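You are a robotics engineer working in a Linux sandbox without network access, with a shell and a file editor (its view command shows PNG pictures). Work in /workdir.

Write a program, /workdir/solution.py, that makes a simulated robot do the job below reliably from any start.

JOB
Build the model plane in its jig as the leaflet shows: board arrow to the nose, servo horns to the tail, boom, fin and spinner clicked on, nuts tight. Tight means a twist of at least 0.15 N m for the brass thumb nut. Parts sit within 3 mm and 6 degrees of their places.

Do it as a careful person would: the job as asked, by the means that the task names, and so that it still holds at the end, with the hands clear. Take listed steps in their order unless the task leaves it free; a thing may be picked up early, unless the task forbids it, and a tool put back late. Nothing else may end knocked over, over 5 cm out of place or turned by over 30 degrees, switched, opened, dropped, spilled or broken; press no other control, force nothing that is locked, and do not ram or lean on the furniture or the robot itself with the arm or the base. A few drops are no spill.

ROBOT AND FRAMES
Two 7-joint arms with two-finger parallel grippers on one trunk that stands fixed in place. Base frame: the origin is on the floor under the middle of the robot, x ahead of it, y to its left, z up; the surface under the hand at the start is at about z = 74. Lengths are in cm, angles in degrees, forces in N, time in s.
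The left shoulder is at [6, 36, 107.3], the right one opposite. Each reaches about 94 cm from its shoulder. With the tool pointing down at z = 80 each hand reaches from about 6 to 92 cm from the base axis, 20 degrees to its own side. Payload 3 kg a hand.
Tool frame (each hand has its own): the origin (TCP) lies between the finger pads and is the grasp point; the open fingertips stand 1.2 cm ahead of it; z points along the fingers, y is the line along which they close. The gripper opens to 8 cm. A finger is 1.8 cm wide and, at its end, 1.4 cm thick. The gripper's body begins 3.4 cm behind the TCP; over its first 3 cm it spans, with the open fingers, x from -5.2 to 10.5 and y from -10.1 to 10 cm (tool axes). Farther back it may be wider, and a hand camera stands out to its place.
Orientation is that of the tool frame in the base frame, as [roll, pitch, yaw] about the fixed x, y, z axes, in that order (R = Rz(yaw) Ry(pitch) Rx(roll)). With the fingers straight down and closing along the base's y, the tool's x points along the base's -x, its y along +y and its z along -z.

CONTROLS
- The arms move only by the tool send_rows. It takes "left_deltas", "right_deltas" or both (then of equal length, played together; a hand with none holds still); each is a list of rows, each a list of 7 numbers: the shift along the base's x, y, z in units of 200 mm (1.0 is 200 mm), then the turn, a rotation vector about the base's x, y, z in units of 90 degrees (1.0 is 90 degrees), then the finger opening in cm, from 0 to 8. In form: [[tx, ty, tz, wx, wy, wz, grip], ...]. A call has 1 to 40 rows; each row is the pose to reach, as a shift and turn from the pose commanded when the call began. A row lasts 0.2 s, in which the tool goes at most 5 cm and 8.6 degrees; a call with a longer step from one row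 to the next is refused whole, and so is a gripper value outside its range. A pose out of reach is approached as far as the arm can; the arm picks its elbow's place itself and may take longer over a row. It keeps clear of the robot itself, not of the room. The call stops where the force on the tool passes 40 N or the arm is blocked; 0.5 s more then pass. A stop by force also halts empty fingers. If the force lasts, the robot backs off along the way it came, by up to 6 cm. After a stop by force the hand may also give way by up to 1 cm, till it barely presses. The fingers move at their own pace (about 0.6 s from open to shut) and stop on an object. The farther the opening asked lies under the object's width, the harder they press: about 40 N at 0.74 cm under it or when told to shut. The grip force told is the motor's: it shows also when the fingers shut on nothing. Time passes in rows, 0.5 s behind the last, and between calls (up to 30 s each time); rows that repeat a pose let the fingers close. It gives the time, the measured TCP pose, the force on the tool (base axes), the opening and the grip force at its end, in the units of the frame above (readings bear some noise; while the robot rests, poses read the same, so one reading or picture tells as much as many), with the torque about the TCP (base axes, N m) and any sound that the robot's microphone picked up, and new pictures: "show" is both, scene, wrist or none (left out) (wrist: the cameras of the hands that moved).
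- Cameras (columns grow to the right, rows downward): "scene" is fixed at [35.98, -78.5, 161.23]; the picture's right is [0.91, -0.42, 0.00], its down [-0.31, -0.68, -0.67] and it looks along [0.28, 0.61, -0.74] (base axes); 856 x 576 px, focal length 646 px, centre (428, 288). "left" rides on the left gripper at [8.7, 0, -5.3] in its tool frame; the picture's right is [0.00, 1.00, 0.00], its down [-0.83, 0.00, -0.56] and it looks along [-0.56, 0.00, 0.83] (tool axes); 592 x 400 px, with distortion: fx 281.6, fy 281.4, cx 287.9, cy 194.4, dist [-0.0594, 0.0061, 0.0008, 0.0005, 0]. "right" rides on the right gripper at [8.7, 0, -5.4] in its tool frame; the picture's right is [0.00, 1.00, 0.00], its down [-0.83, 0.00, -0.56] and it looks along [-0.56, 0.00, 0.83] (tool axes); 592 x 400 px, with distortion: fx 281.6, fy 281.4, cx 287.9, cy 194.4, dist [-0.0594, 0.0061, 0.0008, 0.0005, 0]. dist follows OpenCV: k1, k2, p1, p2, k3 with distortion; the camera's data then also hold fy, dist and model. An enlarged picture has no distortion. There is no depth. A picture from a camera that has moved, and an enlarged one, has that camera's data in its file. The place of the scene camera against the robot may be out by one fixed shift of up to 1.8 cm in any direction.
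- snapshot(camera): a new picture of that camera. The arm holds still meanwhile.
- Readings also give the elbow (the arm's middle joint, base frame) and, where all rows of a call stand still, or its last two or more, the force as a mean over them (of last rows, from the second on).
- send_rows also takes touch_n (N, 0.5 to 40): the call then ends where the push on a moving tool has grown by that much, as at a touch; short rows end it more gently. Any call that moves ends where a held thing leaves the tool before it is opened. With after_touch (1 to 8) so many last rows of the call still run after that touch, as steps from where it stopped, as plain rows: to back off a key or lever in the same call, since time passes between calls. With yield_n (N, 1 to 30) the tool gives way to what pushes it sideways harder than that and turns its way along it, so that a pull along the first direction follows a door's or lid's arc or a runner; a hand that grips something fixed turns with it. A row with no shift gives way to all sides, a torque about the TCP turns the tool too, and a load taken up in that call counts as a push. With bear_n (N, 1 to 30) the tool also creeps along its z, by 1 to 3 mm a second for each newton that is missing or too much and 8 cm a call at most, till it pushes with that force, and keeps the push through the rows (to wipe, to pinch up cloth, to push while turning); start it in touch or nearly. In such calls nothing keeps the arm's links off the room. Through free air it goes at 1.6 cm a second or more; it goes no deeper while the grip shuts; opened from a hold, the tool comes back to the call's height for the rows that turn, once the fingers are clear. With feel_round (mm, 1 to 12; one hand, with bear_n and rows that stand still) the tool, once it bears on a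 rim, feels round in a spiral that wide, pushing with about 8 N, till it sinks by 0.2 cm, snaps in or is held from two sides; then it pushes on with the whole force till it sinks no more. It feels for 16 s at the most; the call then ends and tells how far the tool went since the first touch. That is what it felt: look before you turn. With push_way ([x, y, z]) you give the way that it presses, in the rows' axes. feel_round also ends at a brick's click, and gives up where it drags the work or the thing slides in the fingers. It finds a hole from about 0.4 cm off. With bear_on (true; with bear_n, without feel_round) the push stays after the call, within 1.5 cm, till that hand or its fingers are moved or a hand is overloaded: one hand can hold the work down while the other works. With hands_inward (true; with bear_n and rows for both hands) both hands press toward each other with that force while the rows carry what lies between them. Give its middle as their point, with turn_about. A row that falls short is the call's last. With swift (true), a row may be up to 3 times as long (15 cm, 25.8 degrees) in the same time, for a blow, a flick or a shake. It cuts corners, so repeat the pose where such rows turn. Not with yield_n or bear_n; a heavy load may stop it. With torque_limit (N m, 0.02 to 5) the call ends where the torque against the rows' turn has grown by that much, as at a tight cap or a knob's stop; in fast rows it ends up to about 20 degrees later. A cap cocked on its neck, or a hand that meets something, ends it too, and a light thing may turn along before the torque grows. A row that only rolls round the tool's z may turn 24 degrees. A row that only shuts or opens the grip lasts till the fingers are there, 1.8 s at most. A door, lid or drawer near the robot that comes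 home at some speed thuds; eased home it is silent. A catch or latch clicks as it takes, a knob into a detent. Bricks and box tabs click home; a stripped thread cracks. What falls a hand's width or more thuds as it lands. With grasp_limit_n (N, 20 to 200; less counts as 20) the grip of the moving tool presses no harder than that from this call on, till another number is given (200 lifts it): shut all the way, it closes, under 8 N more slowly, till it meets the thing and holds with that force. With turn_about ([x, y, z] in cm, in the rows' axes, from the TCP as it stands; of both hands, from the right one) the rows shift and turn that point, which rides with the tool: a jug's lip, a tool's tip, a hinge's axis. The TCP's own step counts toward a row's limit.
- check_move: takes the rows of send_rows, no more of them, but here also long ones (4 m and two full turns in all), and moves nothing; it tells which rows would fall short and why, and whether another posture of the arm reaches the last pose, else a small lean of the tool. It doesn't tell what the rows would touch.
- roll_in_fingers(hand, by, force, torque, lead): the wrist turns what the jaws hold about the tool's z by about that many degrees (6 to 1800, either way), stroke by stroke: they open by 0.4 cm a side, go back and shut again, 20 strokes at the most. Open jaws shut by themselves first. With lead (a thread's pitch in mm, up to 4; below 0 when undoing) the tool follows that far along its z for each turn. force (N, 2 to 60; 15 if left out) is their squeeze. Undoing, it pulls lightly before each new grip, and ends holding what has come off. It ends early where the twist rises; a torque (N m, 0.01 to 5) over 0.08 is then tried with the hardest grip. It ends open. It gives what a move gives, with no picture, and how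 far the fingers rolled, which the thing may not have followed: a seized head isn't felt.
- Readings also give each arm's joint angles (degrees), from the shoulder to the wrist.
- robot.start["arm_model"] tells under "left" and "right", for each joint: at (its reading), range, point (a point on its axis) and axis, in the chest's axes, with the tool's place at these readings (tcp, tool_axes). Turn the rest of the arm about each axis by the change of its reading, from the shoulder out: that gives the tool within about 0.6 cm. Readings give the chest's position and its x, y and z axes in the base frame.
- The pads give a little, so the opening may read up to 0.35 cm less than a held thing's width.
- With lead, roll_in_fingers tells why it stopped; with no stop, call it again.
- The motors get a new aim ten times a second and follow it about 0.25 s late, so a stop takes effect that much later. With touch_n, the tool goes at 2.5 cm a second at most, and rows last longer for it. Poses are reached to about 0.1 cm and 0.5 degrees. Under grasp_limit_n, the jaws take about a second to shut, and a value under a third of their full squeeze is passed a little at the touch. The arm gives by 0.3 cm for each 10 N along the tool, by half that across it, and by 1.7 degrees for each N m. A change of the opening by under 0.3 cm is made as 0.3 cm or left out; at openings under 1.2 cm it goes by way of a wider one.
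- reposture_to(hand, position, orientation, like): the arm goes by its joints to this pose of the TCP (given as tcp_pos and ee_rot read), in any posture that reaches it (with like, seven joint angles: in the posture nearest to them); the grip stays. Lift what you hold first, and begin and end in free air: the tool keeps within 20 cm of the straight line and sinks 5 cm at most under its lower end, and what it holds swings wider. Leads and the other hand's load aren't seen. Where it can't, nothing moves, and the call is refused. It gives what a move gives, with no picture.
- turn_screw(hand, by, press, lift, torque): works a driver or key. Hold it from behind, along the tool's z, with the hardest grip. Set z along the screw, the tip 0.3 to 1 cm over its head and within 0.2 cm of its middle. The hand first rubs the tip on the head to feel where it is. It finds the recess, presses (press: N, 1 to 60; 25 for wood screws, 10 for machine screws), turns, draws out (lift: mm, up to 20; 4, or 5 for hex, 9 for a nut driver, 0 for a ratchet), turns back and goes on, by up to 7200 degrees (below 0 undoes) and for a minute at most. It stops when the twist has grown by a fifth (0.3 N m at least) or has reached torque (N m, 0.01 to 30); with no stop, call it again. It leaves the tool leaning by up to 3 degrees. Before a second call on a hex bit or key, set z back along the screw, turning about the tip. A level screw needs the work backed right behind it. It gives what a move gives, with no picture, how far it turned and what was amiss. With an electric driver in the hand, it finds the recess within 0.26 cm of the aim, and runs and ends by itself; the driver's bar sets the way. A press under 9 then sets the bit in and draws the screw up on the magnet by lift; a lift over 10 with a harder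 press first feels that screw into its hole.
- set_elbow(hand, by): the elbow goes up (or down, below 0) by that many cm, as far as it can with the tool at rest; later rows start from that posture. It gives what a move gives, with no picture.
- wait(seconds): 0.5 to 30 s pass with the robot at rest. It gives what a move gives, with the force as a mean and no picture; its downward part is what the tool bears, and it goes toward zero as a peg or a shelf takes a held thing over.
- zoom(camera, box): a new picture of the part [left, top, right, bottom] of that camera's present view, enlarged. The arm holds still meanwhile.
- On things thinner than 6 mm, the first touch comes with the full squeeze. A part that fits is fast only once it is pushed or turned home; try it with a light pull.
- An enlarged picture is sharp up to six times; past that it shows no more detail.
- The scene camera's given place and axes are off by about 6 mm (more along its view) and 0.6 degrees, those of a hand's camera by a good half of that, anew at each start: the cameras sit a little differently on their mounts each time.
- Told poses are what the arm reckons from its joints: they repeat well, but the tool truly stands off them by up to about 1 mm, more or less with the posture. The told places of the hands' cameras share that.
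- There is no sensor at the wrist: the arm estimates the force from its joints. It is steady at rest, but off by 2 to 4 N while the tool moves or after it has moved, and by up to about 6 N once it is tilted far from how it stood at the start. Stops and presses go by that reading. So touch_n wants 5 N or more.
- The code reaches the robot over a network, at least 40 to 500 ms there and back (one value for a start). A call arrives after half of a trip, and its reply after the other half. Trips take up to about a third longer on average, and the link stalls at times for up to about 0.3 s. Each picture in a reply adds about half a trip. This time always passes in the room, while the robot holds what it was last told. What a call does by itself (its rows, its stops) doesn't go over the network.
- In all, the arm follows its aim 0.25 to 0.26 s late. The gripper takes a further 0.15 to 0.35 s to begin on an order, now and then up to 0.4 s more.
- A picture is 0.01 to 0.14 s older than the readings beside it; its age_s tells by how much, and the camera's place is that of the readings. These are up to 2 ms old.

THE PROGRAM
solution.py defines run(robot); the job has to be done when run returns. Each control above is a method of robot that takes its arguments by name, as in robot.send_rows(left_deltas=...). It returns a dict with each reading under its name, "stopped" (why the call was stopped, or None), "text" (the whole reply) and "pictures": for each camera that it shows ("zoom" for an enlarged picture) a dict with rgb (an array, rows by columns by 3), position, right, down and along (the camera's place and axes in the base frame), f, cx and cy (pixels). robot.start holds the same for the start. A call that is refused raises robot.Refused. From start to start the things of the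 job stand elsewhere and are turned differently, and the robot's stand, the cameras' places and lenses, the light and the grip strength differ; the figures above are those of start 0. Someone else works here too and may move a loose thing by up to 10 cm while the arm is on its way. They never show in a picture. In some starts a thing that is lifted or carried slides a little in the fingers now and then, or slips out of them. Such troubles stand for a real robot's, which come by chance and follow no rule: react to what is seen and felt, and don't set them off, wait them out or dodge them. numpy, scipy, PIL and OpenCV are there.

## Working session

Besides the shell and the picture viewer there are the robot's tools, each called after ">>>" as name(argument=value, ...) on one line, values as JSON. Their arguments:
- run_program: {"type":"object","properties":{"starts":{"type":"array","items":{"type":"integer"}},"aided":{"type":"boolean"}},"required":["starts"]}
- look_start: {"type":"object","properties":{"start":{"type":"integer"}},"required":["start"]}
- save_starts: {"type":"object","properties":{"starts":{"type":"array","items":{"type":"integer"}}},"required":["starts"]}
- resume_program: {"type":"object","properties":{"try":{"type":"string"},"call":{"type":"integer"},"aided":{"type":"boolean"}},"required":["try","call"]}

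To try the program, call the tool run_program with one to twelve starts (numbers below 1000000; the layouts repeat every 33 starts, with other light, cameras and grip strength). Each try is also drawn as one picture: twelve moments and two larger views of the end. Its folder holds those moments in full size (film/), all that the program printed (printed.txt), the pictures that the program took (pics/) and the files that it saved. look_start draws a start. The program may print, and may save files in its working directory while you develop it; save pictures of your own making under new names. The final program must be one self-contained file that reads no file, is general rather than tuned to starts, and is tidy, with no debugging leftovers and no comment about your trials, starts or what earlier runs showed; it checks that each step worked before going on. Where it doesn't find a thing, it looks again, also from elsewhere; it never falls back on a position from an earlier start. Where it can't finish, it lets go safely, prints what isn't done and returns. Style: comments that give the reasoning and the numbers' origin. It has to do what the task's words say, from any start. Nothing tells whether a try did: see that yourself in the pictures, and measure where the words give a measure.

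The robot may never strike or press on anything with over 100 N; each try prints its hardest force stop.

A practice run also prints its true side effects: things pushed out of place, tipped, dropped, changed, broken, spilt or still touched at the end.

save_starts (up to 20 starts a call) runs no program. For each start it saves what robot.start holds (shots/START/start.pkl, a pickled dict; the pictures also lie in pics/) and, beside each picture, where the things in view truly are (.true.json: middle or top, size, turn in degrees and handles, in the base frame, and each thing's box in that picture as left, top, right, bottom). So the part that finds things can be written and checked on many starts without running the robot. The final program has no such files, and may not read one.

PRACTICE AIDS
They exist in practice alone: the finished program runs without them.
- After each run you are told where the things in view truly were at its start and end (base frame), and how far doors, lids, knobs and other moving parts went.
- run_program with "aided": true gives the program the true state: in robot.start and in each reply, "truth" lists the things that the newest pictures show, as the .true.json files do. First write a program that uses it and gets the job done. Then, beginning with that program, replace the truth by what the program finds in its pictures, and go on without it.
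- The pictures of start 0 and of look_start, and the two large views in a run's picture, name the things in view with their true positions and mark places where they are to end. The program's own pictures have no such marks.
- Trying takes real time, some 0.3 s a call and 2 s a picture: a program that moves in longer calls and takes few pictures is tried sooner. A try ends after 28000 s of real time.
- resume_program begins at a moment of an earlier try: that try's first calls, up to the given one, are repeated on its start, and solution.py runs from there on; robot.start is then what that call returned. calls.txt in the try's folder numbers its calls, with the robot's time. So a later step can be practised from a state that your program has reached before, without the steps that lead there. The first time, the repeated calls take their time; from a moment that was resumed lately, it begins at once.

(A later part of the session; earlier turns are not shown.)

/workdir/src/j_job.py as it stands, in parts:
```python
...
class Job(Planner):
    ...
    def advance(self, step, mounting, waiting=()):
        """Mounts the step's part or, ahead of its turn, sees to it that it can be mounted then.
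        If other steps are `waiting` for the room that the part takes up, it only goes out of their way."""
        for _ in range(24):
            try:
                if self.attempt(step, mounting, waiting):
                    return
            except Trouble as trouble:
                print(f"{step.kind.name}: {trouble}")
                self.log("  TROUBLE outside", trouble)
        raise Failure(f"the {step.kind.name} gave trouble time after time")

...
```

```bash
cd /workdir; cat src/e_chain.py src/f_arm.py; cat dev/top.py
```

```text
# ----------------------------------------------------------------------------------------------
# The arm's joints and the gripper's shape.
# ----------------------------------------------------------------------------------------------

DOWN = turn(Y, 180)

# The gripper in its tool frame, from the given figures and from pictures of it.  A finger is drawn from its pad outward.
FINGER = Shape([box(-0.9, 0.9, 0, 1.47, -0.6, 1.2, "black"),
                slab([(0.85, -0.5), (1.55, -0.5), (2.6, -2.1), (1.75, -2.1)], -1.0, 1.0, "white", SIDEWAYS),
                box(-1.05, 1.05, 1.2, 2.6, -3.4, -2.1, "white")], step=0.3, slack=0.08)
PALM = Shape([slab([(s * x, z) for s in SIDES for x, z in ((1.8, -3.4), (2.1, -4.2), (2.7, -9))],
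                   -10.3, 10.3, "white", turn(X, 90)),
              box(-5.2, -2, -1.7, 1.7, -8, -4.6, "black"),
              slab([(7.2, -6.3), (9.5, -5), (10.75, -6.85), (8.55, -8.25)], -1.4, 1.4, "black", turn(X, 90)),
              slab([(2.5, -8.9), (8.3, -6.7), (8.5, -7.7), (2.5, -10)], -1.4, 1.4, "black", turn(X, 90)),
              lathe(0, 0, [(-11, 3.4), (-9, 3.4)], "white", 10), lathe(0, 0, [(-17, 4.6), (-11, 4.6)], "white", 10),
              box(-3.2, 3.2, 0, 9.3, -14.7, -11.3, "white")], step=1.0, slack=0.08)


def fingers(T, opening):
    """The two fingers as (shape, pose) pairs; nothing else of the gripper shows in its camera."""
    return [(FINGER, T @ turn(Z, angle) @ shift(0, opening / 2, 0)) for angle in (0, 180)]


def swing(axis, p, q):
    """The angle about the axis that takes p to q."""
    return np.arctan2(np.cross(p, q) @ axis, np.sum(p * q, -1) - (p @ axis) * (q @ axis))


def two_swings(outer, inner, p, q):
    """Angles about two square axes that take p to q, inner one first: both answers, on a new first axis."""
    with np.errstate(invalid="ignore"):
        rest = np.sqrt(np.sum(p * p, -1) - (p @ inner) ** 2 - (q @ outer) ** 2)
    between = (p @ inner)[..., None] * inner + (q @ outer)[..., None] * outer \
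        + np.stack([rest, -rest])[..., None] * np.cross(outer, inner)
    return swing(outer, between, q), swing(inner, p, between)


class Chain:
    """The seven joints of one arm.  The first three meet in the shoulder, the fifth and sixth in the wrist."""

    def __init__(self, start, side):
        model = start["arm_model"][side]
        chest = pose(np.array(start["chest axes"], float).T, start["chest position"])
        self.at, self.range = np.array(model["at"], float), np.array(model["range"], float)
        self.points, self.axes = apply(chest, model["point"]), unit(np.array(model["axis"]) @ chest[:3, :3].T)
        self.tool = chest @ pose(Rotation.from_matrix(np.array(model["tool_axes"]).T).as_matrix(), model["tcp"])
        self.shoulder, self.inward = self.points[0], -1 if side == "left" else 1

    def links(self, q):
        """How each link has moved from where the model shows it."""
        T, out = np.eye(4), []
        for point, axis, angle in zip(self.points, self.axes, np.radians(q - self.at)):
            R = rotation(axis * angle)
            T = T @ pose(R, point - R @ point)
            out.append(T)
        return out

    def forward(self, q):
        return self.links(q)[-1] @ self.tool

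    def balls(self, q):
        """Centres and radii of balls that enclose elbow, forearm and wrist.  The forearm meets joint 6 from the arm's
        inner side, where it stands out by 13 cm; the housing of joint 7 ends 29 cm behind the TCP."""
        links = self.links(q)
        elbow, wrist = (apply(links[k], self.points[k]) for k in (3, 4))
        aside = self.inward * links[4][:3, :3] @ self.axes[5]
        fore = wrist + 0.3 * (elbow - wrist)
        housing = apply(links[6] @ self.tool, [(0, 0, -11), (0, 0, -19), (0, 0, -26)])
        return (np.array([elbow, (elbow + wrist) / 2, fore, fore + 7 * aside, wrist, wrist + 9 * aside, *housing]),
                np.array([11, 9, 6, 6.5, 7, 6.5, 6, 6.5, 6.5]))

    def slack(self, T):
        """How much farther from the shoulder the wrist could be, with the tool at T."""
        shoulder, elbow, wrist = self.points[[0, 3, 4]]
        (x, y, z), (u, v, w) = apply(inv(T), shoulder), apply(inv(self.tool), wrist)
        stretched = np.linalg.norm(elbow - shoulder) + np.linalg.norm(wrist - elbow)
        return stretched - np.hypot(np.hypot(x, y) - np.hypot(u, v), z - w)

    def solutions(self, T, last):
        """The postures that reach T with these angles of joint 7, in closed form (Paden and Kahan)."""
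        a, S, P4, W, P7 = self.axes, *self.points[[0, 3, 4, 6]]
        moved = T @ inv(self.tool)
        R = moved[:3, :3] @ spin(a[6], -np.radians(last - self.at[6]))
        to_shoulder = S - apply(moved, P7) - R @ (W - P7)
        u, v = W - P4, S - P4
        bend = swing(a[3], u, v)
        with np.errstate(invalid="ignore"):
            d4 = bend - np.sign(bend) * np.arccos((u @ u + v @ v - np.sum(to_shoulder ** 2, 1))
                                                  / (2 * np.linalg.norm(u) * np.linalg.norm(v)))
        d5, d6 = two_swings(a[4], a[5], np.einsum("nij,ni->nj", R, to_shoulder), spin(a[3], -d4) @ v - u)
        upper = R @ np.swapaxes(spin(a[3], d4) @ spin(a[4], d5) @ spin(a[5], d6), -1, -2)
        d1, d2 = two_swings(a[0], a[1], a[2], upper @ a[2])
        d3 = swing(a[2], a[1], np.swapaxes(spin(a[0], d1) @ spin(a[1], d2), -1, -2) @ upper @ a[1])
        q = np.stack(np.broadcast_arrays(*np.degrees(np.broadcast_arrays(d1, d2, d3, d4, d5, d6)),
                                         last - self.at[6]), -1).reshape(-1, 7) + self.at
        middle = self.range.mean(1)
        q = (q - middle + 180) % 360 - 180 + middle
        return q[np.isfinite(q).all(1)]

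    def strain(self, q, reserve):
        """How awkward postures are: elbow swung aside, joints near their ends, arm stretched (straight at 27).
        Those with less than `reserve` degrees left in a joint are ruled out."""
        # The elbow's bend follows from the distance alone, so it may come closer to its end than the others.
        margin = np.minimum(q - self.range[:, 0], self.range[:, 1] - q + (0, 0, 0, 4, 0, 0, 0))
        aside = np.sin(np.radians(q[:, 1])) * np.sin(np.radians(q[:, 2]))
        cost = (aside / 0.45) ** 2 + (q[:, 2] / 90) ** 2 + (q[:, 4] / 110) ** 4 \
            + np.sum((np.maximum(28 - margin, 0) / 16) ** 2, 1) + (np.maximum(70 - q[:, 3], 0) / 22) ** 2
        return np.where((margin.min(1) > reserve) & (q[:, 3] > 26 + 2 * reserve), cost, np.inf)

    def posture(self, T, near=None, reserve=7):
        """The least awkward posture for T (of those like `near`) and its strain, or (None, inf)."""
        # Where the arm lies in one plane, its elbow swings far for a tiny turn of joint 7: look closely there.
        flat = -np.degrees(swing(self.axes[6], self.points[4] - self.points[6],
                                 apply(self.tool @ inv(T), self.shoulder) - self.points[6])) + self.at[6]
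        close = np.r_[0, np.outer(SIDES, 0.02 * 1.35 ** np.arange(19)).ravel()]
        best, last = (None, np.inf), np.r_[np.arange(*self.range[6], 4.0), flat + close, flat + 180 + close]
        for _ in range(3):
            q = self.solutions(T, last)
            cost = self.strain(q, reserve)
            rank = cost if near is None else cost + np.sum(((q - near) / 25) ** 2, 1)
            if not np.isfinite(cost).any():
                break
            best = q[rank.argmin()], cost[rank.argmin()]
            if abs(best[0][2]) < 5 and near is None:
                break
            last = best[0][6] + close
        return best


# ----------------------------------------------------------------------------------------------
# Keeping clear of things, and moving an arm.
# ----------------------------------------------------------------------------------------------

class Trouble(Exception):
    """A step went wrong and may be tried again; the message says what was seen or felt."""


class Refusal(Trouble):
    """The robot refused a call, and nothing moved."""


class Failure(Exception):
    """The job can't go on."""


class Obstacles:
    """Things to keep clear of, as (shape, pose) pairs, in a room whose table and walls go with the plane's frame."""

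    # The wall behind the tail stands 65 cm or more from the tray's middle, the one behind the leaflet 45 cm.
    WALLS = np.array([(1, 0, 0, 64.5), (0, -1, 0, 44)], float)

    def __init__(self, plane, things, far=2.5):
        self.plane, self.things, self.far = plane, things, far
        self.points = np.vstack([apply(T, shape.cloud) for shape, T in things]).astype(np.float32)
        self.walls = self.WALLS @ inv(plane)

    def beside(self, shape, T):
        """These obstacles and one more."""
        return Obstacles(self.plane, [*self.things, (shape, T)], self.far)

    def around(self, point, radius):
        """Leaves out, for speed, what lies farther from that point."""
        self.points = self.points[np.linalg.norm(self.points - point, axis=1) < radius]
        return self

    @cached_property
    def tree(self):
        return cKDTree(self.points)

    def walled(self, points, radii=0):
        """The gap of these balls to the walls and the table."""
        walls = (points @ self.walls[:, :3].T + self.walls[:, 3]).min(1)
        return (np.minimum(walls, points[:, 2] - self.plane[2, 3]) - radii).min()

    def _local(self, T, low, high):
        local = (self.points - T[:3, 3].astype(np.float32)) @ T[:3, :3].astype(np.float32)
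        for k in range(3):
            local = local[(local[:, k] > low[k] - self.far) & (local[:, k] < high[k] + self.far)]
        return local

    def gap(self, shape, T):
        """The gap between a shape and the things, up to `far`."""
        local = self._local(T, shape.middle - shape.size / 2, shape.middle + shape.size / 2)
        return -shape.depth(local).max(initial=-self.far)

    def hand_gaps(self, T, opening):
        """The gaps of the fingers to things, and of the gripper's body to things, table and walls."""
        local = self._local(T, (-5.2, -10.3, -17), (10.75, 10.3, 1.2))
        near = local[(np.abs(local[:, 0]) < 1 + self.far) & (local[:, 2] > -3.4 - self.far)]
        near[:, 1] = np.abs(near[:, 1]) - opening / 2
        tips = -FINGER.depth(near[near[:, 1] < 2.6 + self.far]).max(initial=-self.far)
        body = -PALM.depth(local[local[:, 2] < -3.4 + self.far]).max(initial=-self.far)
        return tips, min(body, self.walled(apply(T, PALM.points)))

    def arm_gap(self, arm, q):
        """The gap of an arm in this posture to the room and the things; to the other, parked arm 4 cm more are kept."""
        (centres, radii), other = arm.chain.balls(q), arm.neighbour
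        apart = np.linalg.norm(centres[:, None] - other[0], axis=2) - radii[:, None] - other[1] - 4
        things = self.tree.query(centres[2:], distance_upper_bound=12)[0] - radii[2:]
        return min(apart.min(), things.min(), self.walled(centres, radii + 1))


class Arm:
    """One arm with its gripper and camera.  `aim` and `opening` are what was last commanded, `tool` and `gap` what
    was last read.  While the jaws are shut on something, `grasp` is the gap that they should keep."""

    def __init__(self, robot, side):
        self.robot, self.side = robot, side
        self.chain, self.camera = Chain(robot.start, side), Camera()
        self.read(robot.start)
        self.aim, self.opening, self.grasp, self.clicked = self.tool, 8.0, None, False
        lens = robot.start["pictures"][side]
        self.lens = Picture(lens, self.camera)
        self.mount = inv(self.tool) @ self.lens.told
        # It waits high up by its own shoulder, where the other arm never needs to go.
        self.parking = (shift(33, 35, 112) if side == "left" else shift(30, -50, 112)) @ DOWN
        self.parked, self.neighbour = self.chain.posture(self.parking)[0], None

    @property
    def is_parked(self):
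        return np.linalg.norm((self.aim - self.parking)[:3, 3]) < 1

    @property
    def holds(self):
        return self.grasp is not None and self.gap > self.opening + 0.09

    def parked_balls(self):
        """Balls round the parked arm with its gripper, shoulder and foot: the other arm's `neighbour`."""
        (centres, radii), shoulder = self.chain.balls(self.parked), self.chain.shoulder
        more = apply(self.parking, (2, 0, -6)), (shoulder + centres[0]) / 2, shoulder, shoulder - 14 * Z, shoulder - 28 * Z
        return np.vstack([centres, *more]), np.r_[radii, 11, 10, 11, 10, 12]

    def read(self, reply):
        value = {key[len(self.side) + 1:]: reply[key] for key in reply if key.startswith(self.side + "_")}
        self.tool = pose(Rotation.from_euler("xyz", value["ee_rot"], degrees=True).as_matrix(), value["tcp_pos"])
        self.q, self.gap = np.array(value["joint angles"], float), value["finger_gap"]
        self.reply = reply

    def call(self, control, **arguments):
        try:
            reply = getattr(self.robot, control)(**arguments)
        except self.robot.Refused as refusal:
            raise Refusal(f"the {self.side} arm refused {control}: {refusal}")
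        if self.side + "_tcp_pos" in reply:
            self.read(reply)
        self.clicked |= any(sound in str(reply.get("heard")) for sound in ("snap", "click"))
        return reply

    def watch_grasp(self):
        """The robot tells when a part leaves the jaws, but not when they catch it again by a thinner section."""
        told = "left the tool" in (self.reply["stopped"] or "")
        if self.grasp is not None and (told or abs(self.gap - self.grasp) > 0.25):
            # The jaws take a second to shut on whatever is still between them.
            self.call("wait", seconds=1)
            self.grasp = self.gap
            raise Trouble("it has slid in the fingers" if self.holds else "it has slipped out of the fingers")

    def rows(self, poses, opening=None, **options):
        """Goes through the poses; returns why it was stopped, if it was."""
        if opening is not None:
            self.opening, self.grasp = float(np.clip(opening, 0, 8)), None
        deltas = [[*((T - self.aim)[:3, 3] / 20), *(rotvec(T @ inv(self.aim)) / (np.pi / 2)), self.opening] for T in poses]
        reply = self.call("send_rows", **{self.side + "_deltas": np.array(deltas).tolist()}, **options)
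        self.aim = self.tool if reply["stopped"] else poses[-1]
        self.watch_grasp()
        return reply["stopped"]

    def line(self, T, step=3.0, start=None):
        """Poses from the aim to T, at most `step` cm and twice as many degrees apart."""
        start = self.aim if start is None else start
        count = int(np.clip(np.ceil(max(np.linalg.norm((T - start)[:3, 3]), angle_between(T, start) / 2) / step), 1, 30))
        return [blend(start, T, (k + 1) / count) for k in range(count)]

    def go(self, T, step=1.5, **options):
        """Goes straight to T, where nothing should be in the way."""
        if np.abs(T - self.aim).max() > 1e-4 and self.rows(self.line(T, step), **options):
            raise Trouble(self.reply["stopped"])

    def feel(self, T, newtons=6.0, step=0.2):
        """Goes slowly toward T till it touches something; returns how far it still is from there."""
        start, way = self.aim, (T - self.aim)[:3, 3]
        if self.rows(self.line(T, step), touch_n=newtons):
            self.aim = blend(start, T, (self.tool - start)[:3, 3] @ way / (way @ way + 1e-9))
        return (T - self.tool)[:3, 3]

    def bear(self, way, newtons, **options):
        """Pushes that way with this force, going along as far as things give."""
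        if not self.rows([self.aim] * 3, bear_n=newtons, push_way=way.tolist(), **options):
            # Arm and trunk give by some 0.45 mm a newton, so the pose commanded is left that much deeper.
            self.aim = shift(*0.045 * newtons * way) @ self.tool

    def back_off(self, cm, behind=-Z):
        """Draws the hand back, in its own axes.  Whatever it pressed on, it then rests at the pose commanded."""
        stopped = self.rows(self.line(self.tool @ shift(*cm * behind), 0.6, self.tool))
        self.aim = self.tool
        if stopped:
            raise Trouble(stopped)

    def jaws(self, opening):
        if abs(opening - self.opening) > 0.01:
            self.rows([self.aim], opening)

    def shut(self, newtons, opening=0.0):
        self.rows([self.aim] * 2, opening, grasp_limit_n=newtons)
        self.grasp = self.gap

    def swing_to(self, q, T, depth=0):
        """Goes by its joints to the posture q of the pose T, in two halves where the robot refuses the whole."""
        try:
            reply = self.call("reposture_to", hand=self.side, position=T[:3, 3].tolist(), like=q.tolist(),
                              orientation=Rotation.from_matrix(T[:3, :3]).as_euler("xyz", degrees=True).tolist())
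        except Refusal:
            if depth > 1:
                raise
            half = (self.q + q) / 2
            self.swing_to(half, self.chain.forward(half), depth + 1)
            return self.swing_to(q, T, depth + 1)
        self.aim = self.tool if reply["stopped"] else T
        self.watch_grasp()
        if reply["stopped"]:
            raise Trouble(reply["stopped"])

    def camera_pose(self, T):
        return T @ self.mount @ self.camera.error

    def picture(self, middle=None, radius=0.0):
        """A picture: the whole view, or enlarged round a ball.  Past six times, it would show no more detail."""
        if middle is None:
            data = self.call("snapshot", camera=self.side)["pictures"][self.side]
        else:
            size, local = np.array([self.lens.width, self.lens.height]), apply(inv(self.camera_pose(self.tool)), middle)
            span = size * np.clip(2 * radius * self.lens.f / max(local[2], 3) / size[1], 1 / 6, 1)
            corner = np.clip(self.lens.pixels(local) - span / 2, 0, size - span)
            box = np.r_[np.floor(corner), np.minimum(np.ceil(corner + span), size)].astype(int).tolist()
            data = self.call("zoom", camera=self.side, box=box)["pictures"]["zoom"]
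        return Picture(data, self.camera, fingers(self.tool, self.gap))
import sys; sys.argv=['x']; exec(open('/workdir/dev/g2.py').read())
def top(b,name='view/a.png',extra=(),box=(-35,35,-20,35),s=14):
    im=np.full(((box[3]-box[2])*s,(box[1]-box[0])*s,3),255,np.uint8)
    P=np.vstack([apply(inv(b.plane)@T,sh.cloud) for sh,T in b.things()+list(extra)])
    P=P[np.argsort(P[:,2])]
    u,v=((P[:,0]-box[0])*s).astype(int),((box[3]-P[:,1])*s).astype(int); c=cv2.applyColorMap(np.uint8(np.clip(P[:,2]*18,0,255))[None],cv2.COLORMAP_JET)[0]
    k=(u>=0)&(v>=0)&(u<im.shape[1]-1)&(v<im.shape[0]-1)
    for i,j in ((0,0),(0,1),(1,0),(1,1)): im[v[k]+i,u[k]+j]=c[k]
    for x in range(box[0],box[1],5): cv2.putText(im,str(x),((x-box[0])*s,12),0,.4,(0,0,0)); cv2.line(im,((x-box[0])*s,0),((x-box[0])*s,2000),(200,200,200))
    for y in range(box[2],box[3],5): cv2.putText(im,str(y),(0,(box[3]-y)*s),0,.4,(0,0,0)); cv2.line(im,(0,(box[3]-y)*s),(2000,(box[3]-y)*s),(200,200,200))
    cv2.imwrite(name,im)
def state(r,n):
    global Job
    J,Job=Job,Sim; b=bench_of(r); Job=J; b.t=time.time(); b.lines=[]; b.notes=[]; b.verbose=True; b.n=0
    S=[S for S in pickle.load(open(rundir(r)+'/states.pkl','rb')) if S['n']<=n and all(T is not None for T in S['parts'])][-1]
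    for p,T,m in zip(b.parts,S['parts'],S['mounted']): p.T,p.mounted=T,m
    return b
```

```bash
cd /workdir; ls -d tries/051* 2>/dev/null || ls; D=$(ls -d */051_start31 | head -1); echo $D; cat $D/printed.txt; grep -n "reposture" $D/calls.txt | tail -60 | cut -c1-260
```

```text
bak
dev
pics
runs
shots
sims.out
solution.py
src
start0
view
runs/051_start31
fin: the right arm refused reposture_to: it found no way there; nothing moved
fin: the right arm refused reposture_to: it found no way there; nothing moved
fin: the right arm refused reposture_to: it found no way there; nothing moved
fin: the right arm refused reposture_to: it found no way there; nothing moved
The job can't be finished: the fin gave trouble time after time.
Not mounted: fin, red-tipped wing, green-tipped wing, bridge, thumb nut, thumb nut, motor, propeller, spinner.
377:377 674.6 s reposture_to
378:378 677.4 s reposture_to
379:379 678.2 s reposture_to
391:391 697.5 s reposture_to
392:392 702.2 s reposture_to
402:402 711.7 s reposture_to
407:407 728.8 s reposture_to
409:409 731.6 s reposture_to
411:411 740.1 s reposture_to
421:421 750.1 s reposture_to
426:426 766.6 s reposture_to
428:428 769.4 s reposture_to
430:430 802.7 s reposture_to
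440:440 812.8 s reposture_to
441:441 817.8 s reposture_to
442:442 818.9 s reposture_to
450:450 859.7 s reposture_to
451:451 863.9 s reposture_to
461:461 873.3 s reposture_to
470:470 912.2 s reposture_to
480:480 921.3 s reposture_to
489:489 959.9 s reposture_to
499:499 969.0 s reposture_to
508:508 1007.4 s reposture_to
518:518 1016.4 s reposture_to
527:527 1055.0 s reposture_to
537:537 1064.2 s reposture_to
546:546 1103.4 s reposture_to
556:556 1112.5 s reposture_to
565:565 1151.3 s reposture_to
575:575 1160.7 s reposture_to
584:584 1199.3 s reposture_to
594:594 1208.5 s reposture_to
603:603 1247.5 s reposture_to
613:613 1256.8 s reposture_to
622:622 1295.5 s reposture_to
632:632 1304.3 s reposture_to
641:641 1343.3 s reposture_to
651:651 1352.2 s reposture_to
660:660 1391.2 s reposture_to
670:670 1400.1 s reposture_to
678:678 1437.7 s reposture_to
688:688 1446.7 s reposture_to
697:697 1485.4 s reposture_to
707:707 1494.3 s reposture_to
716:716 1533.6 s reposture_to
726:726 1542.5 s reposture_to
735:735 1581.4 s reposture_to
745:745 1590.3 s reposture_to
754:754 1629.1 s reposture_to
764:764 1638.2 s reposture_to
773:773 1677.1 s reposture_to
783:783 1686.2 s reposture_to
792:792 1725.3 s reposture_to
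802:802 1734.2 s reposture_to
811:811 1773.1 s reposture_to
821:821 1781.9 s reposture_to
830:830 1820.5 s reposture_to
840:840 1830.0 s reposture_to
849:849 1843.1 s reposture_to
```

```bash
cd /workdir; cat dev/g2.py; cat dev/lib.py; ls runs/051_start31 runs/051_start31/film; sed -n 370,445p runs/051_start31/calls.txt | cut -c1-200; cat src/g_grip.py
```

```text
"plays the job through without a robot, from a survey's state"
exec(open('/workdir/dev/lib.py').read())
def describe(m):
    t=lambda T:'%+.0f'%(np.degrees(np.arccos(np.clip(-T[2,2],-1,1)))*(1 if T[2,0]>=0 else -1))
    if isinstance(m,Push): return f"{m.arm.side[0]} c{m.cost:.1f} {m.side.astype(int)} {m.numbers.round(1)}"
    return f"{m.arm.side[0]} c{m.cost:.1f} w{m.grip.width:.1f}+{m.opening-m.grip.width:.1f}/{m.release-m.grip.width:.1f} {t(m.source@m.hold)}>{t(m.goal@m.hold)} h{m.hold[:3,3]}"+(' short' if m.put.short else '')+(f" by {(m.goal-m.source)[:2,3]}" if isinstance(m,Drag) else '')
def _go(s,T,*a,**k):
    q=s.chain.posture(T,s.q,1)[0]
    if q is None: raise Trouble('out of reach')
    s.aim=s.tool=T; s.q=q
def _sw(s,q,T): s.aim=s.tool=T; s.q=q
def _jaws(s,o):
    if abs(o-s.opening)>.01: s.gap=s.opening=o; s.grasp=None
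def _feel(s,T,*a): _go(s,T); return np.zeros(3)
def _shut(s,n,o=0): s.gap=s.grasp=s.expect; s.opening=o; s.reply={s.side+'_grasp_force':0}
Arm.go,Arm.swing_to,Arm.jaws,Arm.feel,Arm.shut=_go,_sw,_jaws,_feel,_shut
Arm.rows=lambda s,p,o=None,**k:None; Arm.force=0; Arm.bear=lambda s,*a,**k:None
Arm.back_off=lambda s,cm,b=-Z:_go(s,s.tool@shift(*cm*b))
_lose=Part.lose
def lose(s,near): s.true=s.T; _lose(s,near)
Part.lose=lose
class Sim(Job):
    def views(s,*a): return []
    def check_hold(s,*a): return True
    def sight(s,arm,part,move,T,slack):
        if not isinstance(move,Push): arm.expect=move.grip.thickness-.05
        s.n+=slack==.5; part.T=T; return T
    def draw_out(s,part,move):
        Job.draw_out(s,part,move); part.true=move.goal@inv(move.source)@(move.turned if s.n%2 else move.source)
    def insert(s,step,move): s.travel(move.arm,*move.above,part=step.part); move.arm.go(move.goal@move.hold)
    def press(s,arm,step): arm.clicked=True; step.part.in_hand=inv(arm.tool)@step.kind.nearest(s.target(step)[0],arm.tool@step.part.in_hand)
    def tighten(s,arm): return True
    def straighten(s,step): pass
    def check_seat(s,arm,step,fast):
        T,out=s.target(step); T=step.kind.nearest(T,step.part.T); d=(step.part.T-T)[:3,3]@out
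        if out[2]>.9: d=min(d,.18) if step.fix=='click' else 0
        step.part.T=shift(*d*out)@T; return d
    def search(s,step):
        part=step.part
        if getattr(part,'true',None) is None: raise Failure('missing '+part.kind.name)
        part.T=part.true
    def log(s,*w):
        if w[0].startswith('  ') and 'TROUBLE' not in w[0] and not (s.verbose and 'pushes' in w[0]): return
        t=time.time()-s.t; s.t=time.time(); line=' '.join(map(str,w)); s.lines.append('%4.1fs '%t+line)
        if s.verbose: print(s.lines[-1],flush=True)
        if 'TROUBLE' in line or 'blocked' in line or any(k in line for k in ('drag','push','wipe')) or t>25 or ' c' in line and float(line.split(' c')[1].split()[0])>5: s.notes.append('[%.0fs %s]'%(t,' '.join(line.split(' w')[0].split(' [')[0].split()[:6])))
        if sum('TROUBLE' in n for n in s.notes)>1: raise Failure('troubles')
def sim(r,verbose=False,change=None):
    global Job
    J,Job=Job,Sim; b=bench_of(r); Job=J; b.t=t0=time.time(); b.lines=[]; b.notes=[]; b.verbose=verbose; b.n=0
    if change: change(b)
    try: b.build(); b.finish(); end='ok'
    except (Trouble,Failure) as e: end='FAIL '+str(e)
    pickle.dump([(p.T,p.mounted) for p in b.parts],open(rundir(r)+'/simend.pkl','wb'))
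    print(r,'%.0fs'%(time.time()-t0),b.n,'moves',end,' '.join(b.notes),flush=True); open(rundir(r)+'/sim.txt','w').write('\n'.join(b.lines)+'\n'); return b
def sim_end(r):
    global Job
    J,Job=Job,Sim; b=bench_of(r); Job=J; b.t=time.time(); b.lines=[]; b.notes=[]; b.verbose=True; b.n=0
    for p,(T,m) in zip(b.parts,pickle.load(open(rundir(r)+'/simend.pkl','rb'))): p.T,p.mounted=T,m
    return b
if sys.argv[0].endswith('g2.py'):
    for r in sys.argv[1:]: sim(r,len(sys.argv)==2)
import os; os.environ["OPENBLAS_NUM_THREADS"]="1"
import warnings; warnings.filterwarnings('ignore',message='Gimbal')
import sys,pickle,json,glob,time
sys.path.insert(0,'/workdir/dev')
for _f in sorted(glob.glob(os.environ.get('SRC','/workdir/src')+'/*.py')): exec(compile(open(_f).read(),_f,'exec'))
from ms import mont
np.set_printoptions(precision=2,suppress=True,linewidth=190)
def show(T): return np.r_[T[:3,3],Rotation.from_matrix(T[:3,:3]).as_euler('xyz',degrees=True)]
def tp(o,s): return pose(Rotation.from_euler('xyz',o[s+'_ee_rot'],degrees=True).as_matrix(),o[s+'_tcp_pos'])
def overlay(p,items,sc=1,others=(),sig=1.3):
    im=cv2.resize(p.rgb,None,fx=sc,fy=sc,interpolation=cv2.INTER_CUBIC)
    for sh,T in items:
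        t=Trace(p,sh,T,3*sig,[(a,b) for a,b in list(items)+list(others) if a is not sh or b is not T],most=1500)
        if not len(t.at): continue
        su=t.support(inv(p.T)@T,sig)
        for uv,s in zip(t.uv,su):
            u,v=((uv+.5)*sc-.5).round().astype(int); im[v,u]=(0,255,0) if s>.4 else (255,0,0); im[v,min(u+1,im.shape[1]-1)]=im[v,u]
    return im
def unpack(o):
    o=dict(o)
    if o.get('pictures'): o['pictures']={k:{**v,'rgb':cv2.imdecode(np.frombuffer(v['rgb'],np.uint8),1)} for k,v in o['pictures'].items()}
    return o
def rundir(r):
    return r if os.path.isdir(r) else sorted(glob.glob(f'/workdir/runs/{r}'))[-1]
def readlog(r):
    L=[]
    with open(rundir(r)+'/log.pkl','rb') as f:
        while True:
            try: L.append(pickle.load(f))
            except EOFError: return L
class Fake:
    class Refused(Exception): pass
    def __init__(s,st): s.start=st
def survey_of(r,count=14):
    L=readlog(r); st=unpack(L[0][1]); b=Bench(Fake(st)); first=[Picture(st['pictures'][a.side],a.camera,fingers(a.tool,8)) for a in b.arms]; P=[]
    for e in L[1:]:
        if e[0]!='call': continue
        o=unpack(e[3])
        if 'left_tcp_pos' in o:
            for a in b.arms: a.read(o); a.aim=a.tool
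        elif e[1]=='snapshot':
            a=b.arms[e[2]['camera']=='right']; P.append(Picture(o['pictures'][a.side],a.camera,fingers(a.tool,a.gap)))
            if len(P)==2 and P[0].camera is not P[1].camera: first,P=P,[]
            if len(P)==count: break
    return b,first,P
def bench_of(r):
    d=rundir(r)
    with open(d+'/log.pkl','rb') as f: st=unpack(pickle.load(f)[1])
    S=pickle.load(open(d+'/state.pkl','rb')); b=(Job if 'Job' in globals() else Planner)(Fake(st))
    b.plane,b.leaflet=S['plane'],S['leaflet']
    for a,(e,c) in zip(b.arms,S['cams']):
        a.camera.error,a.camera.cast=e,c; a.aim=a.tool=a.parking; a.q=a.chain.posture(a.parking)[0]
    for p,T in zip(b.parts,S['parts']): p.T=None if T is None else p.kind.grounded(T,b.plane[2,3])
    return b
class Log:
    """a run's calls; at(n) puts the bench's arms as they were after call n and gives that call's picture"""
    def __init__(s,r):
        s.d=rundir(r); L=readlog(r); s.calls=[e for e in L if e[0]=='call']; s.states=pickle.load(open(s.d+'/states.pkl','rb'))
        s.b=Job(Fake(unpack(L[0][1]))); s.b.log=lambda *a:None
    def state(s,n):
        S=[S for S in s.states if S['n']<=n][-1]; b=s.b; b.plane,b.leaflet=S['plane'],S['leaflet']
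        for a,(e,c) in zip(b.arms,S['cams']): a.camera.error,a.camera.cast=e,c
        for p,T,m in zip(b.parts,S['parts'],S['mounted']): p.T,p.mounted=T,m
        return b
    def at(s,n):
        o=next(e[3] for e in s.calls[n-1::-1] if 'left_tcp_pos' in e[3])
        for a in s.b.arms: a.read(o); a.aim=a.tool
        e=s.calls[n-1]; s.arm=s.b.arms[(e[2].get('camera') or e[2].get('hand') or ('left' if 'left_deltas' in e[2] else 'right'))=='right']
        if e[3].get('pictures'): return Picture(list(unpack(e[3])['pictures'].values())[0],s.arm.camera,fingers(s.arm.tool,s.arm.gap))
runs/051_start31:
calls.txt
film
film.png
pics
printed.txt
solution.py

runs/051_start31/film:
00_0s.png
01_67s.png
02_105s.png
03_152s.png
04_267s.png
05_376s.png
06_542s.png
07_757s.png
08_1067s.png
09_1295s.png
10_1580s.png
11_1843s.png
370 666.1 s snapshot
371 667.5 s send_rows
372 669.7 s send_rows
373 669.8 s zoom
374 669.9 s snapshot
375 671.9 s send_rows
376 673.2 s send_rows
377 674.6 s reposture_to
378 677.4 s reposture_to
379 678.2 s reposture_to
380 679.1 s send_rows
381 679.2 s zoom
382 679.4 s snapshot
383 680.6 s send_rows
384 684.3 s send_rows
385 685.5 s send_rows
386 687.2 s send_rows
387 689.0 s send_rows
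388 689.2 s zoom
389 689.3 s snapshot
390 694.4 s send_rows
391 697.5 s reposture_to
392 702.2 s reposture_to
393 703.5 s send_rows
394 703.5 s zoom
395 703.7 s snapshot
396 705.1 s send_rows
397 707.3 s send_rows
398 707.4 s zoom
399 707.6 s snapshot
400 709.1 s send_rows
401 710.5 s send_rows
402 711.7 s reposture_to
403 718.5 s send_rows
404 720.0 s send_rows
405 721.9 s send_rows
406 723.3 s send_rows
407 728.8 s reposture_to
408 729.0 s snapshot
409 731.6 s reposture_to
410 731.7 s snapshot
411 740.1 s reposture_to
412 741.8 s send_rows
413 741.9 s zoom
414 742.0 s snapshot
415 743.4 s send_rows
416 745.6 s send_rows
417 745.7 s zoom
418 745.9 s snapshot
419 747.4 s send_rows
420 748.8 s send_rows
421 750.1 s reposture_to
422 756.9 s send_rows
423 758.1 s send_rows
424 760.0 s send_rows
425 761.2 s send_rows
426 766.6 s reposture_to
427 766.8 s snapshot
428 769.4 s reposture_to
429 769.5 s snapshot
430 802.7 s reposture_to
431 804.3 s send_rows
432 804.4 s zoom
433 804.5 s snapshot
434 805.9 s send_rows
435 808.1 s send_rows
436 808.2 s zoom
437 808.4 s snapshot
438 810.3 s send_rows
439 811.7 s send_rows
440 812.8 s reposture_to
441 817.8 s reposture_to
442 818.9 s reposture_to
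443 819.0 s zoom
444 819.2 s snapshot
445 820.6 s send_rows


# ----------------------------------------------------------------------------------------------
# Grips, and the room that the hand needs for them.
# ----------------------------------------------------------------------------------------------

class Front:
    """How far ahead along z a shape reaches over each point of the xy plane, when it is grown by a margin."""

    def __init__(self, shape, grown, cell):
        self.cell, self.low = cell, shape.points.min(0)[:2] - grown - 2 * cell
        self.high, self.most = shape.points.max(0)[:2] + grown + 2 * cell, shape.points[:, 2].max() + grown
        xy = np.stack(np.meshgrid(*map(np.arange, self.low, self.high + cell, (cell, cell)), indexing="ij"), -1)
        self.z = np.full(xy.shape[:2], -np.inf, np.float32)
        for solid in shape.solids:
            rise = np.where(np.abs(solid.planes[:, 2]) < 1e-6, 1e-6, solid.planes[:, 2])
            meets = (grown - solid.planes[:, 3] - xy @ solid.planes[:, :2].T) / rise
            ahead, behind = meets[..., rise > 0].min(2), meets[..., rise < 0].max(2)
            self.z = np.where(ahead > behind, np.maximum(self.z, ahead), self.z)
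        self.z[[0, -1]] = self.z[:, [0, -1]] = -np.inf

    def travel(self, x, y, z, sideways, most):
        """How far the shape can go along z, up to `most`, before it meets a point: for each shift along x."""
        near = (y > self.low[1]) & (y < self.high[1]) & (z < most + self.most) \
            & (x > self.low[0] + sideways[0]) & (x < self.high[0] + sideways[-1])
        i = np.clip(((x[near] - sideways[:, None] - self.low[0]) / self.cell + 0.5).astype(int), 0, len(self.z) - 1)
        j = ((y[near] - self.low[1]) / self.cell + 0.5).astype(int)
        return (z[near] - self.z[i, j]).min(1, initial=most + 1)


class Margin:
    """The gaps to keep: from each open pad to the part, from the fingers and from the body to all else."""

    def __init__(self, pads, tips, body, cost):
        self.pads, self.tips, self.body, self.cost = pads, tips, body, cost

    @cached_property
    def fronts(self):
        return Front(FINGER, self.tips, 0.02), Front(PALM, self.body, 0.15)

    def travel(self, points, width, sideways, most, give=0.17):
        """How far the tool can go along its z among these points, while its fingers are free to open, and to
        squeeze till the pads have given."""
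        x, y, z = points[points[:, 2] > -24].T
        beside = np.abs(y) - np.clip(np.abs(y) - 0.7, width / 2 - give, width / 2 + self.pads)
        finger, palm = self.fronts
        return np.minimum(finger.travel(x, beside, z, sideways, most), palm.travel(x, y, z, sideways, most))


# A part on the table is known to about 1 mm; in the fuselage, the part itself guides the hand.
TAKING = Margin(0.6, 0.3, 1.0, 0), Margin(0.3, 0.12, 0.5, 1.5)
LEAVING = Margin(0.35, 0.17, 0.8, 0), Margin(0.12, 0.08, 0.4, 1.0)
OWN = Margin(0.5, 0.1, 0.5, 0)


class Grip:
    """The tool's axes on a site of a part.  T is the tool's pose in the part's frame with the TCP midway between the
    site's faces; from there it may be shifted `sideways` (tool x) and `deeper` (tool z), at the `costs` of that grid.
    Where the pads stand askew to the faces, they need more `width` than the part's `thickness`."""

    def __init__(self, shape, site, T):
        axis, self.bounds, self.cost = site
        self.shape, self.axis, self.T, self.thickness = shape, axis, T, np.ptp(self.bounds[axis])
        wide, _, deep = np.abs(T[:3, :3].T) @ (np.ptp(self.bounds, axis=1) * (np.arange(3) != axis)) / 2
        self.askew = abs(T[axis, 1]) < 0.999
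        self.sideways = np.linspace(-0.5, 0.5, 5) if self.askew else np.linspace(-1, 1, 15) * (wide + 0.3)
        self.deeper = np.arange(-deep - 0.9, deep + 0.3, 0.05)

    @cached_property
    def faces(self):
        """Points a mm apart on each of the two faces, in the tool's frame."""
        spans = [np.linspace(a, b, 2 + int((b - a) / 0.1) if b > a else 1) for a, b in self.bounds]
        return apply(inv(self.T), [np.stack(np.meshgrid(*spans[:self.axis], face, *spans[self.axis + 1:]), -1).reshape(-1, 3)
                                   for face in self.bounds[self.axis]])

    @cached_property
    def width(self):
        between_pads = np.abs(self.faces[..., 0]) < 1.05 + self.sideways[-1]
        return 2 * np.abs(self.faces[between_pads, 1]).max(initial=self.thickness / 2)

    @cached_property
    def costs(self):
        sizes = np.delete(np.ptp(self.bounds, axis=1), self.axis)
        # The pad is 1.8 cm square and ends 1.2 cm ahead of the TCP; its outer mm isn't counted on.
        covered = np.min([(np.abs(x - self.sideways[:, None]) < 0.78).astype(float)
                          @ (np.abs(z[:, None] - self.deeper - 0.3) < 0.8) for x, _, z in self.faces.transpose(0, 2, 1)], 0)
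        share = covered / self.faces.shape[1] / np.prod(np.minimum(1.6 / np.maximum(sizes, 1e-3), 1))
        costs = 3 * (1 - np.minimum(share, 1)) ** 2 + 0.25 * np.abs(self.sideways)[:, None] + 0.1 * np.abs(self.deeper + 0.3)
        free = OWN.travel(apply(inv(self.T), self.shape.cloud), self.width, self.sideways, self.deeper[-1], -OWN.tips - 0.04)
        return np.where((share > 0.28) & (self.deeper < free[:, None]) & (self.width < 7.4), self.cost + costs, np.inf)

    def at(self, index):
        i, j = np.unravel_index(index, self.costs.shape)
        return self.T @ shift(self.sideways[i], 0, self.deeper[j])

    def crowding(self, T, points, table, margins):
        """Over the grid of shifts: the cost of the widest margin that fits, when the part has the pose T."""
        tool, costs = T @ self.T, np.full(self.costs.shape, np.inf)
        height = tool[2, 3] - table + tool[2, 0] * self.sideways[:, None] + tool[2, 2] * self.deeper
        local = None
        for margin in reversed(margins):
            tips = (FINGER.points + (0, self.width / 2 + margin.pads, 0)) * np.array([[(1, 1, 1)], [(1, -1, 1)]])
            lowest = min((tips @ tool[2, :3]).min() - min(margin.tips, 0.17),
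                         (PALM.points @ tool[2, :3]).min() - margin.body)
            fits = (height + lowest > 0) & np.isfinite(self.costs)
            if not fits.any():
                break
            local = (points - tool[:3, 3].astype(np.float32)) @ tool[:3, :3].astype(np.float32) if local is None else local
            free = margin.travel(local, self.width, self.sideways, self.deeper[-1])
            costs[fits & (self.deeper < free[:, None])] = margin.cost
        return costs
```

```bash
cd /workdir; cat dev/s3.py; cat dev/build.py; cat dev/w2.py; cat dev/resume.py; cp -r src bak/c18b; sed -i 's/for _ in range(24):/for _ in range(7):/' src/j_job.py; python dev/build.py s3.py; cp bak/c18b/j_job.py src/j_job.py; grep -n "range(7)" solution.py
```

```text
@guarded
def run(robot):
    job = Job(robot); harness(job)
    try:
        job.take_stock(); job.checkpoint()
        job.build()
    except (Trouble, Failure) as reason:
        print(f"The job can't be finished: {reason}.")
    finally:
        job.finish()
import sys,glob
s=''.join(open(f).read() for f in sorted(glob.glob('/workdir/src/*.py')))
if len(sys.argv)>1:
    s='import os; os.environ["OPENBLAS_NUM_THREADS"]="1"\n'+s+open('/workdir/dev/rec.py').read()+''.join(open('/workdir/dev/'+a).read() for a in sys.argv[1:])
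compile(s,'solution.py','exec'); open('/workdir/solution.py','w').write(s); print(len(s.splitlines()),'lines')
def go_on(b):
    st=b.steps[-1]; sp=st.part
    for k in range(2):
        p=b.push(sp,0.1,Nip) or b.push(sp,0.1,Nip)
        if not p: break
        b.carry_out(sp,p); b.find_lost()
        b.log('spinner now',show(inv(b.plane)@sp.T))
        m=b.plan(st)
        if m: b.log('plan',describe(m)); break
"usage: resume.py run [call [code]]: lists the checkpoints, or builds solution.py to go on from one"
import sys,pickle,glob,base64,zlib,subprocess,numpy as np,cv2
d=sorted(glob.glob(f'/workdir/runs/{sys.argv[1]}*'))[-1]; states=pickle.load(open(d+'/states.pkl','rb'))
if len(sys.argv)<3: print(d,sorted({(S['n'],sum(S['mounted'])) for S in states})); sys.exit()
S=[S for S in states if S['n']==int(sys.argv[2])][-1]; start=pickle.load(open(d+'/log.pkl','rb'))[1]
start['pictures']={k:{**v,'rgb':cv2.imencode('.png',np.zeros_like(cv2.imdecode(np.frombuffer(v['rgb'],np.uint8),1)))[1].tobytes()} for k,v in start['pictures'].items()}
blob=base64.b64encode(zlib.compress(pickle.dumps((start,S)))).decode()
code=open('/workdir/dev/'+sys.argv[3]).read() if len(sys.argv)>3 else 'def go_on(b): b.build(); b.finish()\n'
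open('/workdir/dev/s5.py','w').write(code+f'\nBLOB="{blob}"\n@guarded\ndef run(robot):\n    go_on(resumed(robot,BLOB))\n')
subprocess.run([sys.executable,'/workdir/dev/build.py','s5.py'])
2804 lines
2635:        for _ in range(7):
```

>>> run_program(starts=[31,28])

```text
start 31: the program ran to its end; ended at 1062 s after 568 calls; force stops 0; side effects: none; picture: runs/052_start31/film.png
truly, at the start (base frame, cm): yellow battery middle [68.3, 48.3, 75.1], turned -97.0 degrees; purple receiver middle [91.6, 33.7, 74.9], turned -10.0 degrees; tail servo middle [46.6, 22.3, 75.8], turned 51.0 degrees; tail servo middle [58.3, 17.7, 75.8], turned 153.0 degrees; blue spacer middle [52.3, 51.5, 74.6], turned 112.0 degrees; blue spacer middle [66.7, 36.7, 74.6], turned -76.0 degrees; blue spacer middle [81.8, 0.9, 74.6], turned 82.0 degrees; blue spacer middle [64.8, 29.1, 74.6], turned 94.0 degrees; controller board middle [75.2, -27.8, 74.5], turned -103.0 degrees; cardboard tailplane middle [48.1, 35.8, 74.6], turned -169.0 degrees; green-tipped wing middle [42.4, -12.2, 75.5], turned 157.0 degrees; red-tipped wing middle [78.7, -42.7, 75.5], turned 167.0 degrees; wing bridge middle [82.6, 11.8, 74.4], turned 177.0 degrees; red motor middle [51.0, 12.2, 76.7], turned 44.0 degrees; small propeller middle [80.0, 33.3, 74.5], turned 143.0 degrees; tail boom middle [76.2, 16.7, 75.9], turned -102.0 degrees
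truly, at the end (base frame, cm): yellow battery middle [66.9, -12.6, 82.0], turned -90.0 degrees; purple receiver middle [67.0, 6.9, 81.8], turned -90.0 degrees; tail servo middle [68.7, 2.5, 82.7], turned -90.0 degrees; tail servo middle [65.3, 2.6, 82.7], turned -90.0 degrees; blue spacer middle [68.8, -5.3, 81.5], turned -38.0 degrees; controller board middle [67.0, -3.5, 82.7], turned -90.0 degrees; cardboard tailplane middle [67.2, 25.3, 83.4], turned -91.0 degrees; green-tipped wing middle [42.4, -12.2, 75.5], turned 157.0 degrees; red-tipped wing middle [78.7, -42.7, 75.5], turned 167.0 degrees; wing bridge middle [36.0, 4.2, 74.4], turned 40.0 degrees; red motor middle [51.0, 12.2, 76.7], turned 44.0 degrees; small propeller middle [40.5, -39.7, 74.5], turned 100.0 degrees; tail boom middle [67.2, 18.6, 83.3], turned -91.0 degrees; cardboard fin middle [53.8, -19.7, 74.6], turned 60.0 degrees; brass thumb nut middle [30.3, -5.5, 74.6], turned -51.0 degrees; brass thumb nut middle [58.8, 18.2, 74.6], turned 116.0 degrees
servo: it has slipped out of the fingers
REFUSED reposture_to it found no way there; nothing moved
REFUSED reposture_to it found no way there; nothing moved
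REFUSED reposture_to it found no way there; nothing moved
REFUSED reposture_to it found no way there; nothing moved
fin: the right arm refused reposture_to: it found no way there; nothing moved
REFUSED reposture_to it found no way there; nothing moved
REFUSED reposture_to it found no way there; nothing moved
REFUSED reposture_to it found no way there; nothing moved
fin: the right arm refused reposture_to: it found no way there; nothing moved
REFUSED reposture_to it found no way there; nothing moved
REFUSED reposture_to it found no way there; nothing moved
REFUSED reposture_to it found no way there; nothing moved
fin: the right arm refused reposture_to: it found no way there; nothing moved
REFUSED reposture_to it found no way there; nothing moved
REFUSED reposture_to it found no way there; nothing moved
REFUSED reposture_to it found no way there; nothing moved
fin: the right arm refused reposture_to: it found no way there; nothing moved
The job can't be finished: the fin gave trouble time after time.
Not mounted: fin, red-tipped wing, green-tipped wing, bridge, thumb nut, thumb nut, motor, propeller, spinner.
555 calls, sim 1062 s, real 1514 s

start 28: the program ran to its end; ended at 1429 s after 663 calls; force stops 0; side effects: none; picture: runs/052_start28/film.png
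truly, at the start (base frame, cm): yellow battery middle [83.8, 35.8, 75.1], turned -175.0 degrees; purple receiver middle [58.8, 54.1, 74.9], turned 116.0 degrees; tail servo middle [66.7, 42.9, 75.8], turned 111.0 degrees; tail servo middle [50.3, 19.3, 75.8], turned 151.0 degrees; blue spacer middle [49.8, 37.2, 74.6], turned -156.0 degrees; blue spacer middle [79.0, 2.1, 74.6], turned -152.0 degrees; blue spacer middle [52.7, 13.7, 74.6], turned -125.0 degrees; blue spacer middle [51.6, -1.3, 74.6], turned -175.0 degrees; controller board middle [79.9, -27.9, 74.5], turned 63.0 degrees; cardboard tailplane middle [61.1, 34.4, 74.6], turned -101.0 degrees; green-tipped wing middle [45.5, -23.0, 75.5], turned 14.0 degrees; red-tipped wing middle [61.7, -27.3, 75.5], turned -87.0 degrees; wing bridge middle [86.3, 4.3, 74.4], turned 160.0 degrees; red motor middle [43.5, -8.5, 76.7], turned -45.0 degrees; small propeller middle [83.7, 46.8, 74.5], turned -82.0 degrees; tail boom middle [79.8, 22.6, 75.9], turned -89.0 degrees
truly, at the end (base frame, cm): yellow battery middle [67.0, -12.7, 82.0], turned 90.0 degrees; purple receiver middle [67.0, 6.9, 81.8], turned -90.0 degrees; tail servo middle [68.7, 2.5, 82.7], turned -90.0 degrees; tail servo middle [65.3, 2.6, 82.7], turned -90.0 degrees; blue spacer middle [68.8, -5.3, 81.5], turned 67.0 degrees; controller board middle [67.0, -3.5, 82.7], turned -90.0 degrees; cardboard tailplane middle [67.1, 25.3, 83.4], turned -90.0 degrees; green-tipped wing middle [55.2, -4.7, 82.9], turned -90.0 degrees; red-tipped wing middle [78.8, -4.7, 82.9], turned -91.0 degrees; wing bridge middle [67.0, -7.5, 84.8], turned 90.0 degrees; red motor middle [66.9, -19.3, 82.8], turned 180.0 degrees; small propeller middle [66.9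, -20.5, 82.7], turned -101.0 degrees; tail boom middle [67.1, 18.6, 83.3], turned -90.0 degrees; cardboard fin middle [67.1, 25.7, 88.0], turned -90.0 degrees; brass thumb nut middle [61.5, -7.5, 85.8], turned 141.0 degrees; brass thumb nut middle [72.5, -7.5, 85.8], turned -89.0 degrees
REFUSED reposture_to it found no way there; nothing moved
thumb nut: it has slipped out of the fingers
The plane is built.
662 calls, sim 1429 s, real 1904 s
```

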